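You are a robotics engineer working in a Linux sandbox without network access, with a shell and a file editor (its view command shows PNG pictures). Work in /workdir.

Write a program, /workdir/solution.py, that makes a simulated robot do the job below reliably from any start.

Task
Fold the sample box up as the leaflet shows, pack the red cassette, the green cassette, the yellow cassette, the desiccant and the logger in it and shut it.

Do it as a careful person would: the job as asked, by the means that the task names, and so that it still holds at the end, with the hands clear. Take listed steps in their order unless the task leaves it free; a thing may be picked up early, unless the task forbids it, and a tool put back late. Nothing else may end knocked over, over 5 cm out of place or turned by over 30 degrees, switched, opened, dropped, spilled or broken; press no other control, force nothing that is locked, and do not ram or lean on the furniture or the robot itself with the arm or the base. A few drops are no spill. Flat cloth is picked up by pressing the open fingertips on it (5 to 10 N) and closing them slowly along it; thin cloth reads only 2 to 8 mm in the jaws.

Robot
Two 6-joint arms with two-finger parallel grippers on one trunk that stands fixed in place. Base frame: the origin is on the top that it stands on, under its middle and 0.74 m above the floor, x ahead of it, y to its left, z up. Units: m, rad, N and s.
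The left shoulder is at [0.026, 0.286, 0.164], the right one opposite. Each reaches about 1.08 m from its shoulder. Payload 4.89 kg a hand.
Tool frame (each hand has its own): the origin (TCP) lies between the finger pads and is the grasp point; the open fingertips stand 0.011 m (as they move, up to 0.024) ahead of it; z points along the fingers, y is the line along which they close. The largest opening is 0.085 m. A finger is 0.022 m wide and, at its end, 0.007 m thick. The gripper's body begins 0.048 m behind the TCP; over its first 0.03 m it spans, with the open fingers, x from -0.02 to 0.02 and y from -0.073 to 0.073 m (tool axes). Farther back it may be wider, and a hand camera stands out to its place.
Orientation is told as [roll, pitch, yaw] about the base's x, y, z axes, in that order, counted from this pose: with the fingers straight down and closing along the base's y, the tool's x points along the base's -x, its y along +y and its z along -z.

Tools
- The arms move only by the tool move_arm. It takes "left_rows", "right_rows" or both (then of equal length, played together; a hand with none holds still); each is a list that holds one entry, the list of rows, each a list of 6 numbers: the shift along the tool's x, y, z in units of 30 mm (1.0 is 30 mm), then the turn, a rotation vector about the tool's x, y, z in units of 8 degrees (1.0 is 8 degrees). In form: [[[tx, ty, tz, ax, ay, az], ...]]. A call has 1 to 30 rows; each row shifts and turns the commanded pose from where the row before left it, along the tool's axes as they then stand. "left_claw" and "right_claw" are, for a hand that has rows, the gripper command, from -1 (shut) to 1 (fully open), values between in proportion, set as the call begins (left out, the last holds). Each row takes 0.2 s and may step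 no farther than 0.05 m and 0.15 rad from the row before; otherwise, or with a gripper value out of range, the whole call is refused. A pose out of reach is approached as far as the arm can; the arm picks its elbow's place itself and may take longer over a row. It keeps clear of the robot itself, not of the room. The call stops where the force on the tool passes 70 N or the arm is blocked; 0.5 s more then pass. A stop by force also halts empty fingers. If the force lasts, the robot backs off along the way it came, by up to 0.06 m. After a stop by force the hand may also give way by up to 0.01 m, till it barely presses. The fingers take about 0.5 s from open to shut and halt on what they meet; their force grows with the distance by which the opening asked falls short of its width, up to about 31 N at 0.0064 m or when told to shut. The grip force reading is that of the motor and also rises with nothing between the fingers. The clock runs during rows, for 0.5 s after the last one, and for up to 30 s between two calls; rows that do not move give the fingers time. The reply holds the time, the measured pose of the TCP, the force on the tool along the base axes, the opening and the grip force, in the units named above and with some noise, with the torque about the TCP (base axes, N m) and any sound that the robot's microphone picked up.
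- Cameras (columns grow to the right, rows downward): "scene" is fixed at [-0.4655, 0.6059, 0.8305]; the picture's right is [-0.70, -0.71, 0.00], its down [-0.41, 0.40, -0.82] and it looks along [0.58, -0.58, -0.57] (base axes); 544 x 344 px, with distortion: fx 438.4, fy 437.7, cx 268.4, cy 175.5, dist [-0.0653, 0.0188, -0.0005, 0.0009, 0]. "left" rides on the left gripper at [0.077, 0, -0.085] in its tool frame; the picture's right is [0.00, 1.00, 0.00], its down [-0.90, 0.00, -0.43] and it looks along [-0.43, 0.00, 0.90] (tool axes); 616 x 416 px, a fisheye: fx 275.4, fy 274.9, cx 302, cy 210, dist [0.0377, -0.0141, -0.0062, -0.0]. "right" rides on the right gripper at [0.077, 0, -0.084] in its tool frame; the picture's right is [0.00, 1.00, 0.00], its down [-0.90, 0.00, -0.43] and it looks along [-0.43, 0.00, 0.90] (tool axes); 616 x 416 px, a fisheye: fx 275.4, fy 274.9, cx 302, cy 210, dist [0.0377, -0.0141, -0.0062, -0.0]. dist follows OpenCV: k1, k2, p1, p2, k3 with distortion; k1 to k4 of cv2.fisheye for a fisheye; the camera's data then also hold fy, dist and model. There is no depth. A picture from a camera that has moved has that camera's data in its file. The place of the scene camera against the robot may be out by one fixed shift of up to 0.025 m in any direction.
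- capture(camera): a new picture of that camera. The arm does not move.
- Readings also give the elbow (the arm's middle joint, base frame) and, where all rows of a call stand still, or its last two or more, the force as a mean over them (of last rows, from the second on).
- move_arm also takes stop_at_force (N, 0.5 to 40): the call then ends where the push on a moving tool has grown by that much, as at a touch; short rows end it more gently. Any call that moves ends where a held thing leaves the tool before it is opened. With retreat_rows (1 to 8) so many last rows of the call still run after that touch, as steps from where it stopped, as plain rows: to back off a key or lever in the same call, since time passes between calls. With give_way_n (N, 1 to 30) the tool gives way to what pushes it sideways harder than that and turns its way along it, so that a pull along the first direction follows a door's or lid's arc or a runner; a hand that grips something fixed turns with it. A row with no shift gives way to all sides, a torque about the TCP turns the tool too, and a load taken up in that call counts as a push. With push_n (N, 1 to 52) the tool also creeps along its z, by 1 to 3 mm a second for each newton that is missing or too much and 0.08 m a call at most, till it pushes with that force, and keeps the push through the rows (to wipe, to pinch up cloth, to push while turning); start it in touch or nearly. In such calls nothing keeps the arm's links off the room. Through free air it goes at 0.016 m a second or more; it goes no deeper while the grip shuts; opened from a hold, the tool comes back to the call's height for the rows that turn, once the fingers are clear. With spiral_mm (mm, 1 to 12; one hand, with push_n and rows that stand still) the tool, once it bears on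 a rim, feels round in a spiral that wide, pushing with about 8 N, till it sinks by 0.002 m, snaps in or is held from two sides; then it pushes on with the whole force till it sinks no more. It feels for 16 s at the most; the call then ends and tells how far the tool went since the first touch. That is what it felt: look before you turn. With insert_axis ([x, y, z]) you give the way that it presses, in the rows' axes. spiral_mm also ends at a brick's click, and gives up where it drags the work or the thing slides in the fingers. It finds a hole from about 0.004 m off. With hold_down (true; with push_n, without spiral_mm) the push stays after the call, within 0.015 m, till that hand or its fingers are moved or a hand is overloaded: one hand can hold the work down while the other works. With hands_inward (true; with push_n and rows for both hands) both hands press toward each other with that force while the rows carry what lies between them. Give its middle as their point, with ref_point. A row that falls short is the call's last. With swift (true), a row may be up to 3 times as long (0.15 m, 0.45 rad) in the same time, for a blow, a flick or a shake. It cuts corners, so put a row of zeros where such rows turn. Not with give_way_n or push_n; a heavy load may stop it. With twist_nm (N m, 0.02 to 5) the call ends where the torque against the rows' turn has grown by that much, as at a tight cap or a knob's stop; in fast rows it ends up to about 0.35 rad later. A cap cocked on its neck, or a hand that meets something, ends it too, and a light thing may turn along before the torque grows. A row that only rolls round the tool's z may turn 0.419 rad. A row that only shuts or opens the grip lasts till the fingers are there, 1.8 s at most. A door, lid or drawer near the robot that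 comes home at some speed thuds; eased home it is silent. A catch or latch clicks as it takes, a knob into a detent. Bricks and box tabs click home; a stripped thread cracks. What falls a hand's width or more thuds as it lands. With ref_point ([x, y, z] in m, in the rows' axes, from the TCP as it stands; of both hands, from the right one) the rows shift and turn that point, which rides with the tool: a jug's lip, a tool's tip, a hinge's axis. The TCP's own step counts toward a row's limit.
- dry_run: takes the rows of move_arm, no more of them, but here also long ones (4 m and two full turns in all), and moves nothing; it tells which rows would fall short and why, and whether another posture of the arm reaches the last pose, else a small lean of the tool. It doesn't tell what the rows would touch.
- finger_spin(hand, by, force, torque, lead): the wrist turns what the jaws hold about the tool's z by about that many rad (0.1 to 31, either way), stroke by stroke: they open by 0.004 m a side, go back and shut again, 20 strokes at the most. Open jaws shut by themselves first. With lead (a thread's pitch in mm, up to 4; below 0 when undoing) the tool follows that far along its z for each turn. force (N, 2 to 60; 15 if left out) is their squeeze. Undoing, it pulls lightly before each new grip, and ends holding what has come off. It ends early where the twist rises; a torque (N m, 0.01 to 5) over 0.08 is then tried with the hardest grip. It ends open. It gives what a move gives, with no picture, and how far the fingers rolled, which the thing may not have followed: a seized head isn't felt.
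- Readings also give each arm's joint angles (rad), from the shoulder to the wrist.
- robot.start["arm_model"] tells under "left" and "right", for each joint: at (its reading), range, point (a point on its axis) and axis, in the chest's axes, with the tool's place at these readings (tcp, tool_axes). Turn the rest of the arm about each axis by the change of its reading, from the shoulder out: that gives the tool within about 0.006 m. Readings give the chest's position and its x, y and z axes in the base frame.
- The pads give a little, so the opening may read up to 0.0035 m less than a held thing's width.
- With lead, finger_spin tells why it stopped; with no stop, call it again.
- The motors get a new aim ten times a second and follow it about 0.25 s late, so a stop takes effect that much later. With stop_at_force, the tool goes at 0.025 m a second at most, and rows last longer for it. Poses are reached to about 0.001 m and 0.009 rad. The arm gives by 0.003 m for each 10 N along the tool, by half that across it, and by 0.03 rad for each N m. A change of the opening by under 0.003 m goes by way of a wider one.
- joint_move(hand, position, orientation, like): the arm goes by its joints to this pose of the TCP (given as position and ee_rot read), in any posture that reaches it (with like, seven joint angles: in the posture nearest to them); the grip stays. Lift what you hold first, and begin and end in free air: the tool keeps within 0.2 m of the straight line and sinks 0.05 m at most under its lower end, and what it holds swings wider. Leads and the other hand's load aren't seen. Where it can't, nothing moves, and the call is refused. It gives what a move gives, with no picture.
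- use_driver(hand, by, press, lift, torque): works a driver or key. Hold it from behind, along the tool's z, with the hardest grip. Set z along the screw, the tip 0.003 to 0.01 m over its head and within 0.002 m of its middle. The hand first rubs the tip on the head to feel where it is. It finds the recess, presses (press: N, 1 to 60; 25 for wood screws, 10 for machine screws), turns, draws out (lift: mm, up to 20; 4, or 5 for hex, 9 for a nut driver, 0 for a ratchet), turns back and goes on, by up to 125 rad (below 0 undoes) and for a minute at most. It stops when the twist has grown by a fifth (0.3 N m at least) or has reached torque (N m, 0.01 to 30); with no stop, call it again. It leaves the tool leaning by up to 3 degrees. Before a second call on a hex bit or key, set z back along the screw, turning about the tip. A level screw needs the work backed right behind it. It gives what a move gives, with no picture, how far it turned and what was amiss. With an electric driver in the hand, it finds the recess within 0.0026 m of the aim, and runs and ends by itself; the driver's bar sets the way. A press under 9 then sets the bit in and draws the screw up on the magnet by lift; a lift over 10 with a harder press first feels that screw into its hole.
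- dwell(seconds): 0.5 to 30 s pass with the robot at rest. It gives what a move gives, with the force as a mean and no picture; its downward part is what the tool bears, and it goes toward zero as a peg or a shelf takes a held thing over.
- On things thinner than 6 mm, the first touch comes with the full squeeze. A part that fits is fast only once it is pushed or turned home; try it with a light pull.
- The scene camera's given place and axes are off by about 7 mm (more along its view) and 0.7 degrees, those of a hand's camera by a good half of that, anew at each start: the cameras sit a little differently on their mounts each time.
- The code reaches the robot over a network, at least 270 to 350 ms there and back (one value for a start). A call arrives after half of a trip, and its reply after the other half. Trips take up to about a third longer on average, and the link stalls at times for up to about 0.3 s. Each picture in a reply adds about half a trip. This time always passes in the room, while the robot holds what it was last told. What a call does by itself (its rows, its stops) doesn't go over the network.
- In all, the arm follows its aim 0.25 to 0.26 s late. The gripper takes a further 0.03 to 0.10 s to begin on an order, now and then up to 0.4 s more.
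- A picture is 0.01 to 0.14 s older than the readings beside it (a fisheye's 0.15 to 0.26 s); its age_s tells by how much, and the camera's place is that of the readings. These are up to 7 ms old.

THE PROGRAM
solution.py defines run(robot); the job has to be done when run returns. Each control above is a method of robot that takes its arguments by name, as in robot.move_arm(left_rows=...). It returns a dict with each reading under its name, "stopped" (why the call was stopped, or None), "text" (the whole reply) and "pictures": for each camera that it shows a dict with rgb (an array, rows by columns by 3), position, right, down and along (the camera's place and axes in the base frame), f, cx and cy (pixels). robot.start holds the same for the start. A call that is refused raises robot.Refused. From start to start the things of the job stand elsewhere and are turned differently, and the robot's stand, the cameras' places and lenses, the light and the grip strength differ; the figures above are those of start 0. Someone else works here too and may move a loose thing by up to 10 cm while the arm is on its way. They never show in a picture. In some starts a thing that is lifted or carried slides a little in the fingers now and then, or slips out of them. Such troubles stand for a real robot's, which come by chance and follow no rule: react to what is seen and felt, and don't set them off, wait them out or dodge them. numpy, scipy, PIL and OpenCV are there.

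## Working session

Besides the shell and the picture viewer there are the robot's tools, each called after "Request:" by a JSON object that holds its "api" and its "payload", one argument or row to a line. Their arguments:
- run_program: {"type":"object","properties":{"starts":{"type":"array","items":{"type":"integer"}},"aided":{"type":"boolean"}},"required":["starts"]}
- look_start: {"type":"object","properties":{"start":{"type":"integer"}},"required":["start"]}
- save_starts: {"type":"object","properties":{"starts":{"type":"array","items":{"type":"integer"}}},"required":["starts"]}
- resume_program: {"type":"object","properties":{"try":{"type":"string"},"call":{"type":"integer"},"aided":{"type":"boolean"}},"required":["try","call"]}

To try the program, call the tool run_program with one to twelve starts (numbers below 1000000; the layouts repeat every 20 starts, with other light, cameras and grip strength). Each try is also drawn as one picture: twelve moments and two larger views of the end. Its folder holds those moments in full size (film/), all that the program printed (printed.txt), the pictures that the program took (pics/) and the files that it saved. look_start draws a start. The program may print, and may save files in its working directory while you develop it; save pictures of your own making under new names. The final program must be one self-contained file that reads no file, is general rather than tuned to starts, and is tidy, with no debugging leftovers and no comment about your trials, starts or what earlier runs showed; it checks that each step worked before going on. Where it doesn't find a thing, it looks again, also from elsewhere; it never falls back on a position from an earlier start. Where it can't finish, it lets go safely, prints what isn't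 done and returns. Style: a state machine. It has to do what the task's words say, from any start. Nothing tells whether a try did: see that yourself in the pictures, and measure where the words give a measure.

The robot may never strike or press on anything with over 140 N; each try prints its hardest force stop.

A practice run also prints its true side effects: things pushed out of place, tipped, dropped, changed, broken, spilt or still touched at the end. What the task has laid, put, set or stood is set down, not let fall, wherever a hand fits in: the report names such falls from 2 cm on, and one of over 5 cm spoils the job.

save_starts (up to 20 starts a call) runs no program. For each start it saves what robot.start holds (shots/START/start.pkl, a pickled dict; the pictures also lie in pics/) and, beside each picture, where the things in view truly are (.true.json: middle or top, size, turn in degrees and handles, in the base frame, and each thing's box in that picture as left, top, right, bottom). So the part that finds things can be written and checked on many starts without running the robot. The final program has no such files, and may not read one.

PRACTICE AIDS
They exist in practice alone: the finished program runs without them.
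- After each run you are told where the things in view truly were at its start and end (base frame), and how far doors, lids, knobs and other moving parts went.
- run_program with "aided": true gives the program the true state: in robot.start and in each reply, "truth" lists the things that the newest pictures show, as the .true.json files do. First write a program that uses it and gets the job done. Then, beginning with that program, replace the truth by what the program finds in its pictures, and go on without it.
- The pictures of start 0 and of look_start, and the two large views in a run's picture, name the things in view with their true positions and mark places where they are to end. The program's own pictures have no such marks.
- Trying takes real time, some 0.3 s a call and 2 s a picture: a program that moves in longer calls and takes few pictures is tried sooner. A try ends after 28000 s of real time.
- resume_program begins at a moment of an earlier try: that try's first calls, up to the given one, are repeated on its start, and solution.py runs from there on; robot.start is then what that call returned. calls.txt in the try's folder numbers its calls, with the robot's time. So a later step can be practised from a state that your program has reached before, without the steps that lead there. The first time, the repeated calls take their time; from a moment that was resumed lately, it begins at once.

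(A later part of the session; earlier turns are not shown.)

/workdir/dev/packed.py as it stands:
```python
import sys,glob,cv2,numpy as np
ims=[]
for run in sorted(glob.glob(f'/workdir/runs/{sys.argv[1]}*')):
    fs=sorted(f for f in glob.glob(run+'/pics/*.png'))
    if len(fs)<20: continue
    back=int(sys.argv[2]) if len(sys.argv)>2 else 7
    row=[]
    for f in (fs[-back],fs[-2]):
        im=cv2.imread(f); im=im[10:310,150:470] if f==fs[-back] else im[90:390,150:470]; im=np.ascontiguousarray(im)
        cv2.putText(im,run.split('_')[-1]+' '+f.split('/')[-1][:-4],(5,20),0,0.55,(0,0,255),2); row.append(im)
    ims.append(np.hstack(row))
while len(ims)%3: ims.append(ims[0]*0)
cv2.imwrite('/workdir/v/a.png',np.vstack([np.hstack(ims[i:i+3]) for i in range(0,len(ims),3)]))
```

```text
truly, at the start (base frame, m): sample box middle [0.178, -0.228, 0.002], turned 173.0 degrees; red cassette middle [0.364, 0.276, 0.016], turned -160.0 degrees; sample box inside top [0.177, -0.23, 0.003], turned 173.0 degrees; green cassette middle [0.198, 0.09, 0.016], turned -166.0 degrees; yellow cassette middle [0.156, 0.221, 0.016], turned -150.0 degrees; desiccant middle [0.427, -0.124, 0.015], turned -119.0 degrees; logger middle [0.539, 0.094, 0.01], turned -51.0 degrees; spare beaker middle [0.518, -0.005, 0.048], turned -93.0 degrees; sample box left front ear middle [0.296, -0.129, 0.002], turned to -0.0 degrees (shut 90.0, open 0.0); leaflet middle [0.458, -0.387, 0.133], turned -99.0 degrees; salt pot middle [0.459, 0.115, 0.03], turned -79.0 degrees; weighing dish middle [0.579, 0.275, 0.012], turned -95.0 degrees; sample box left side middle [0.284, -0.241, 0.002], turned to 0.0 degrees (shut 90.0, open 0.0); sample box wall top middle [0.194, -0.089, 0.002], turned to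 -0.0 degrees (shut 90.0, open 0.0); sample box front wall middle [0.19, -0.117, 0.002], turned to -0.0 degrees (shut 90.0, open 0.0); sample box inner wall middle [0.197, -0.061, 0.002], turned to 0.0 degrees (shut 90.0, open 0.0)
truly, at the end (base frame, m): sample box middle [0.174, 0.106, 0.002], turned -180.0 degrees; sample box wall top middle [0.173, 0.189, 0.052], turned to 90.1 degrees (shut 90.0, open 0.0); sample box lid middle [0.174, 0.098, 0.051], turned to 92.7 degrees (shut 90.0, open 0.0); sample box lid flap middle [0.173, 0.181, 0.03], turned to 87.0 degrees (shut 90.0, open 0.0); sample box left lid wing middle [0.25, 0.102, 0.032], turned to 93.1 degrees (shut 90.0, open 0.0); sample box front wall middle [0.173, 0.192, 0.027], turned to 89.4 degrees (shut 90.0, open 0.0); sample box inner wall middle [0.173, 0.185, 0.027], turned to 89.0 degrees (shut 90.0, open 0.0); sample box left side middle [0.255, 0.106, 0.027], turned to 89.3 degrees (shut 90.0, open 0.0); sample box back wall middle [0.174, 0.018, 0.027], turned to 87.5 degrees (shut 90.0, open 0.0); sample box right side middle [0.092, 0.105, 0.027], turned to 90.6 degrees (shut 90.0, open 0.0); salt pot middle [0.459, 0.115, 0.03], turned -79.0 degrees; spare beaker middle [0.518, -0.006, 0.048], turned -93.0 degrees; leaflet middle [0.458, -0.387, 0.133], turned -99.0 degrees; weighing dish middle [0.579, 0.275, 0.012], turned -95.0 degrees
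truly, parts that move: sample box left front ear turns from 90 (shut) to 0 (open) degrees: -0 at the start, -0 to 163.3 on the way, 89.6 at the end; sample box left side turns from 90 (shut) to 0 (open) degrees: 0 at the start, 0 to 131.4 on the way, 89.3 at the end; sample box wall top turns from 90 (shut) to 0 (open) degrees: -0 at the start, -0 to 98.1 on the way, 90.1 at the end; sample box front wall turns from 90 (shut) to 0 (open) degrees: -0 at the start, -0.1 to 90.5 on the way, 89.4 at the end; sample box inner wall turns from 90 (shut) to 0 (open) degrees: 0 at the start, 0 to 110.3 on the way, 89 at the end; sample box right front ear turns from 90 (shut) to 0 (open) degrees: -0 at the start, -0 to 162.8 on the way, 89.6 at the end; sample box left back ear turns from 90 (shut) to 0 (open) degrees: 0 at the start, 0 to 163.6 on the way, 89.4 at the end; sample box right side turns from 90 (shut) to 0 (open) degrees: 0 at the start, 0 to 130.8 on the way, 90.6 at the end
The box is folded, packed and shut.

start 152: the program ran to its end; ended at 1116 s after 479 calls; force stops 0; side effects: none; picture: runs/096_start152/film.png
truly, at the start (base frame, m): sample box middle [0.093, -0.239, 0.002], turned 166.0 degrees; red cassette middle [0.38, 0.258, 0.016], turned 163.0 degrees; sample box inside top [0.093, -0.241, 0.003], turned 166.0 degrees; green cassette middle [0.509, 0.063, 0.016], turned 14.0 degrees; yellow cassette middle [0.325, -0.023, 0.016], turned -95.0 degrees; desiccant middle [0.545, -0.055, 0.015], turned -33.0 degrees; logger middle [0.345, 0.158, 0.01], turned -144.0 degrees; leaflet middle [0.382, -0.36, 0.133], turned -94.0 degrees; spare beaker middle [0.468, -0.055, 0.048], turned -93.0 degrees; salt pot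 middle [0.409, 0.065, 0.03], turned -79.0 degrees; weighing dish middle [0.529, 0.225, 0.012], turned -95.0 degrees; sample box left front ear middle [0.223, -0.155, 0.002], turned to -0.0 degrees (shut 90.0, open 0.0); sample box left side middle [0.197, -0.264, 0.002], turned to 0.0 degrees (shut 90.0, open 0.0); sample box left back ear middle [0.17, -0.372, 0.002], turned to 0.0 degrees (shut 90.0, open 0.0)
truly, at the end (base frame, m): sample box wall top middle [0.173, 0.187, 0.052], turned to 90.6 degrees (shut 90.0, open 0.0); sample box lid middle [0.174, 0.096, 0.051], turned to 92.9 degrees (shut 90.0, open 0.0); sample box lid flap middle [0.173, 0.178, 0.03], turned to 86.7 degrees (shut 90.0, open 0.0); sample box left lid wing middle [0.25, 0.099, 0.031], turned to 92.0 degrees (shut 90.0, open 0.0); sample box front wall middle [0.173, 0.19, 0.027], turned to 89.4 degrees (shut 90.0, open 0.0); sample box inner wall middle [0.173, 0.183, 0.027], turned to 88.6 degrees (shut 90.0, open 0.0); sample box left side middle [0.255, 0.103, 0.027], turned to 89.3 degrees (shut 90.0, open 0.0); sample box back wall middle [0.174, 0.015, 0.027], turned to 87.5 degrees (shut 90.0, open 0.0); spare beaker middle [0.468, -0.055, 0.048], turned -93.0 degrees; sample box right lid wing middle [0.098, 0.099, 0.031], turned to 93.5 degrees (shut 90.0, open 0.0); salt pot middle [0.409, 0.065, 0.03], turned -79.0 degrees; sample box right side middle [0.092, 0.103, 0.027], turned to 89.3 degrees (shut 90.0, open 0.0); leaflet middle [0.386, -0.36, 0.133], turned -93.0 degrees; weighing dish middle [0.529, 0.225, 0.012], turned -95.0 degrees
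truly, parts that move: sample box left front ear turns from 90 (shut) to 0 (open) degrees: -0 at the start, -0 to 163.7 on the way, 89.6 at the end; sample box left side turns from 90 (shut) to 0 (open) degrees: 0 at the start, 0 to 128.4 on the way, 89.3 at the end; sample box left back ear turns from 90 (shut) to 0 (open) degrees: 0 at the start, 0 to 163.1 on the way, 89.4 at the end; sample box wall top turns from 90 (shut) to 0 (open) degrees: -0 at the start, -0 to 98.6 on the way, 90.6 at the end; sample box inner wall turns from 90 (shut) to 0 (open) degrees: 0 at the start, 0 to 109.3 on the way, 88.6 at the end; sample box front wall turns from 90 (shut) to 0 (open) degrees: -0 at the start, -0 to 90.5 on the way, 89.4 at the end; sample box right front ear turns from 90 (shut) to 0 (open) degrees: -0 at the start, -0 to 162.6 on the way, 89.6 at the end; sample box right side turns from 90 (shut) to 0 (open) degrees: 0 at the start, 0 to 128.8 on the way, 89.3 at the end
The box is folded, packed and shut.

start 153: the program ran to its end; ended at 1230 s after 511 calls; force stops 0; side effects: none; picture: runs/096_start153/film.png
truly, at the start (base frame, m): sample box middle [0.191, -0.213, 0.002], turned 174.0 degrees; red cassette middle [0.397, 0.074, 0.016], turned 12.0 degrees; sample box inside top [0.191, -0.215, 0.003], turned 174.0 degrees; green cassette middle [0.227, 0.189, 0.016], turned 30.0 degrees; yellow cassette middle [0.384, 0.243, 0.016], turned -166.0 degrees; desiccant middle [0.606, 0.063, 0.015], turned 25.0 degrees; logger middle [0.358, 0.156, 0.01], turned -140.0 degrees; leaflet middle [0.464, -0.27, 0.133], turned -107.0 degrees; salt pot middle [0.459, 0.165, 0.03], turned -79.0 degrees; spare beaker middle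 [0.518, 0.045, 0.048], turned -93.0 degrees; weighing dish middle [0.579, 0.325, 0.012], turned -95.0 degrees; sample box left front ear middle [0.309, -0.114, 0.002], turned to -0.0 degrees (shut 90.0, open 0.0); sample box left side middle [0.297, -0.225, 0.002], turned to 0.0 degrees (shut 90.0, open 0.0); sample box front wall middle [0.204, -0.102, 0.002], turned to -0.0 degrees (shut 90.0, open 0.0); sample box wall top middle [0.207, -0.074, 0.002], turned to -0.0 degrees (shut 90.0, open 0.0); sample box left back ear middle [0.284, -0.336, 0.002], turned to 0.0 degrees (shut 90.0, open 0.0)
truly, at the end (base frame, m): sample box middle [0.176, 0.102, 0.002], turned -180.0 degrees; sample box inside top [0.176, 0.101, 0.003], turned -180.0 degrees; sample box wall top middle [0.175, 0.186, 0.052], turned to 90.9 degrees (shut 90.0, open 0.0); sample box lid middle [0.176, 0.095, 0.051], turned to 92.8 degrees (shut 90.0, open 0.0); sample box left lid wing middle [0.252, 0.099, 0.032], turned to 92.4 degrees (shut 90.0, open 0.0); sample box lid flap middle [0.175, 0.178, 0.03], turned to 86.9 degrees (shut 90.0, open 0.0); sample box front wall middle [0.175, 0.189, 0.027], turned to 89.4 degrees (shut 90.0, open 0.0); sample box left side middle [0.258, 0.103, 0.027], turned to 89.4 degrees (shut 90.0, open 0.0); sample box inner wall middle [0.175, 0.182, 0.027], turned to 88.3 degrees (shut 90.0, open 0.0); sample box back wall middle [0.176, 0.015, 0.027], turned to 87.5 degrees (shut 90.0, open 0.0); leaflet middle [0.464, -0.27, 0.133], turned -107.0 degrees; sample box right lid wing middle [0.1, 0.098, 0.032], turned to 93.0 degrees (shut 90.0, open 0.0); salt pot middle [0.459, 0.165, 0.03], turned -79.0 degrees; sample box right side middle [0.094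, 0.102, 0.027], turned to 89.3 degrees (shut 90.0, open 0.0); spare beaker middle [0.518, 0.045, 0.048], turned -93.0 degrees; weighing dish middle [0.579, 0.325, 0.012], turned -95.0 degrees
truly, parts that move: sample box left front ear turns from 90 (shut) to 0 (open) degrees: -0 at the start, -0 to 162.7 on the way, 89.6 at the end; sample box left side turns from 90 (shut) to 0 (open) degrees: 0 at the start, 0 to 130.2 on the way, 89.4 at the end; sample box front wall turns from 90 (shut) to 0 (open) degrees: -0 at the start, -0.1 to 90.5 on the way, 89.4 at the end; sample box wall top turns from 90 (shut) to 0 (open) degrees: -0 at the start, -0 to 98 on the way, 90.9 at the end; sample box left back ear turns from 90 (shut) to 0 (open) degrees: 0 at the start, 0 to 163.9 on the way, 89.4 at the end; sample box inner wall turns from 90 (shut) to 0 (open) degrees: 0 at the start, 0 to 109.7 on the way, 88.3 at the end; sample box right front ear turns from 90 (shut) to 0 (open) degrees: -0 at the start, -0 to 164.8 on the way, 89.6 at the end; sample box right side turns from 90 (shut) to 0 (open) degrees: 0 at the start, 0 to 127.2 on the way, 89.3 at the end
The box is folded, packed and shut.
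```

```bash
cd /workdir; python dev/packed.py 096; cmp solution.py sol_095.py && cmp solution.py runs/096_start153/solution.py && echo "final file = tested file"
```

```text
final file = tested file
```

View /workdir/v/a.png

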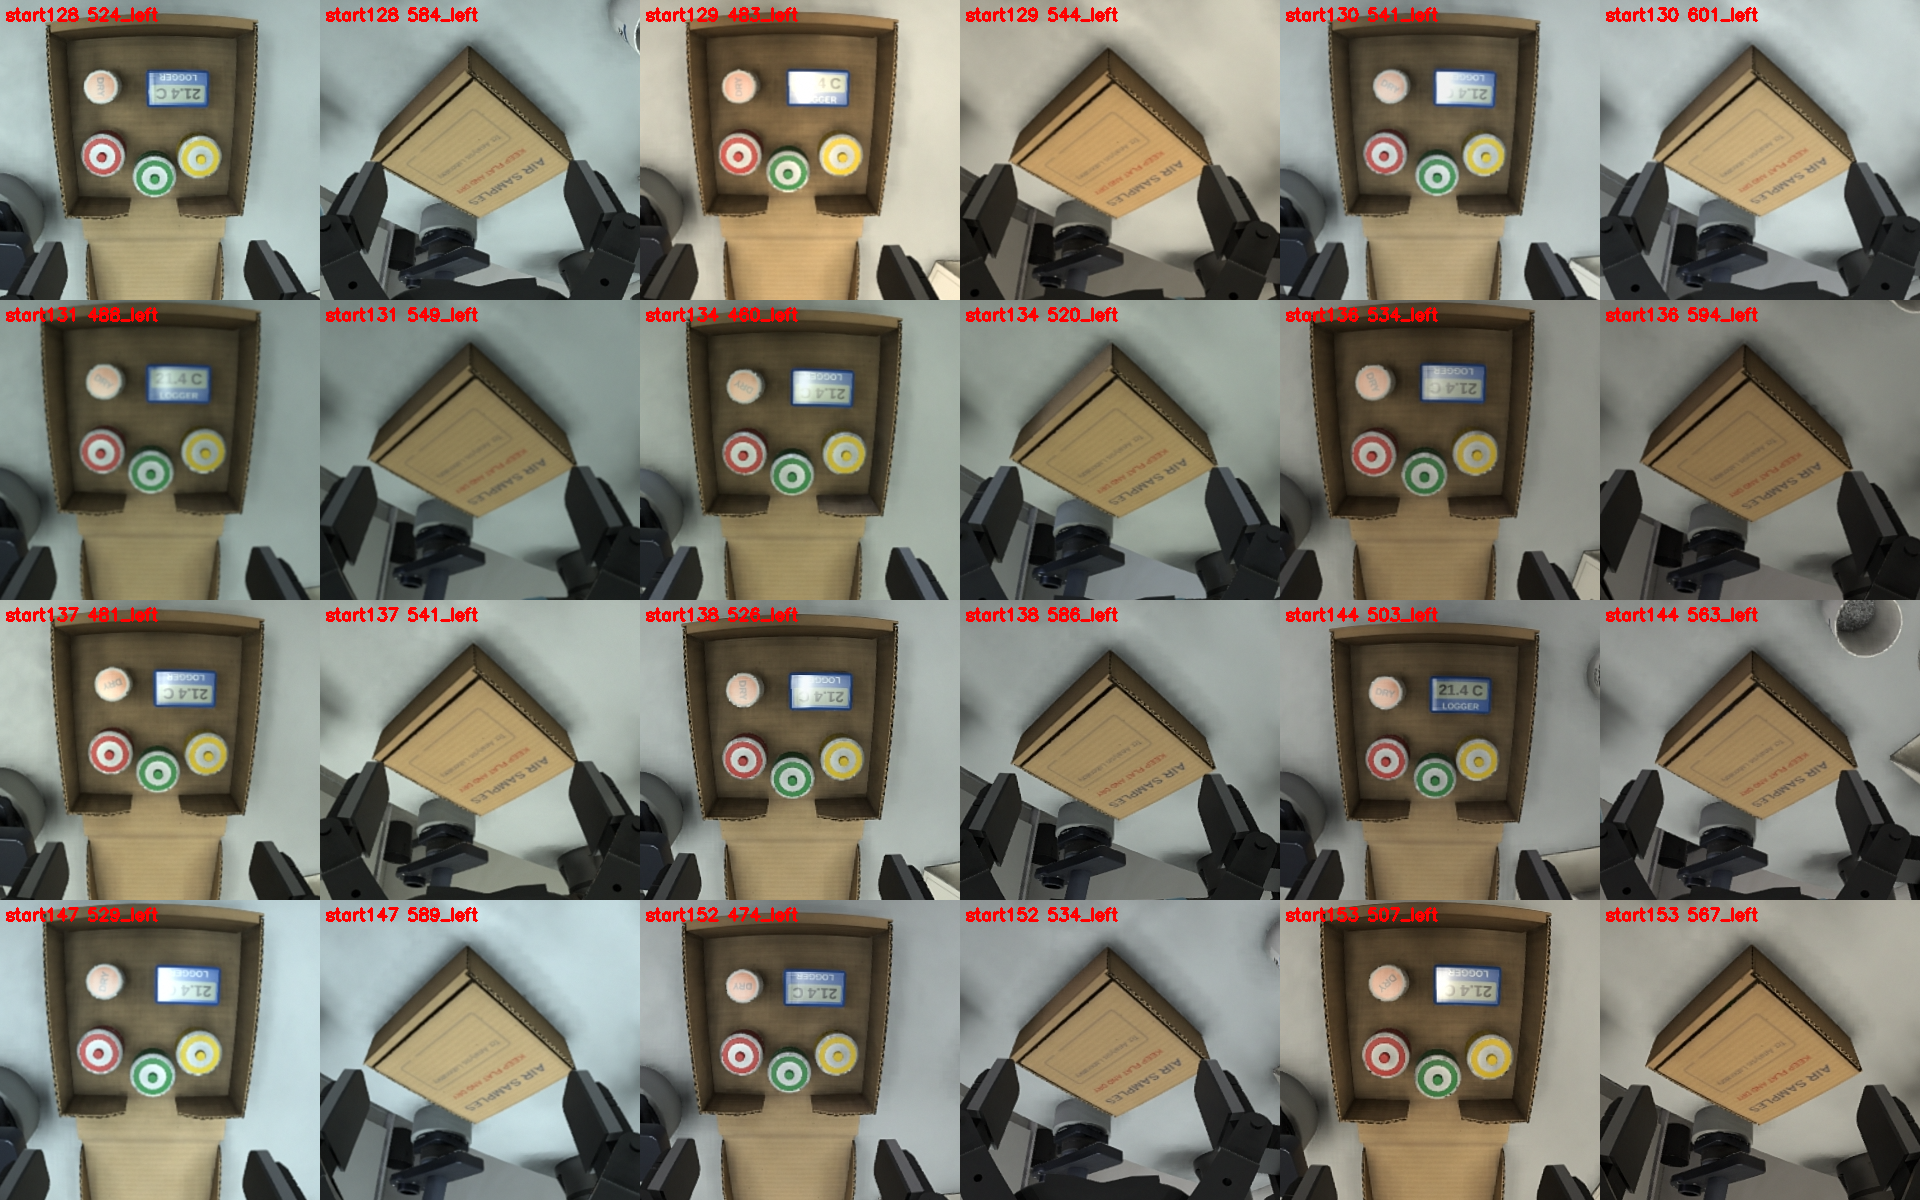

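```bash
cd /workdir; for d in runs/*/; do if [ -f $d/solution.py ] && [ $(wc -c < $d/solution.py) -gt 50000 ]; then echo "$(basename $d) | $(tail -1 $d/printed.txt | cut -c1-70)"; fi; done | awk -F'[_|]' '{k=$1" |"$3; n[k]++; s[k]=s[k]" "$2} END{for(k in n) print k, n[k], s[k]}' | sort | sed 's/start//g'
```

```text
074 | Not done: press tabs and what follows it. 1  64 
074 | The box is folded, packed and shut. 10  60  61  62  63  65  66  68  69  70  71 
079 | Not done: shut and what follows it. 1  81 
079 | The box is folded, packed and shut. 11  72  73  74  75  76  77  78  79  84  87  90 
087 | The box is folded, packed and shut. 12  100  101  102  103  104  105  106  107  108  109  110  111 
088 | The box is folded, packed and shut. 8  112  113  114  115  116  117  118  119 
094 | The box is folded, packed and shut. 11  120  121  122  123  125  126  127  132  133  135  139 
096 | The box is folded, packed and shut. 12  128  129  130  131  134  136  137  138  144  147  152  153 
```

```bash
cd /workdir; for d in $(grep -l " est(" runs/*/log.txt 2>/dev/null); do r=$(dirname $d); echo "$r | $(wc -l < $r/calls.txt) calls | $(tail -1 $r/printed.txt | cut -c1-80) | $(tail -2 $r/solution.py | tr '\n' ' ' | cut -c1-140)"; done; echo; ls runs | head -5; for r in runs/001_* runs/002_*; do echo "$r $(wc -l < $r/calls.txt) calls"; head -c 300 $r/solution.py; echo; done
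```

```text
002_start0
003_start2
004_start11
005_start11
006_start11
runs/001_*  calls

runs/002_start0 15 calls
import numpy as np, os, sys, pickle
from scipy.spatial.transform import Rotation as Rot
from PIL import Image
R0=np.diag([-1.,1.,-1.])
def rpy(r,p,y): return Rot.from_euler('xyz',[r,p,y]).as_matrix()@R0
class B:
    def __init__(s,robot):
        s.r=robot; s.last=robot.start
        s.cmd={h:(np.arbash: runs/001_*/calls.txt: No such file or directory
head: cannot open 'runs/001_*/solution.py' for reading: No such file or directory
```

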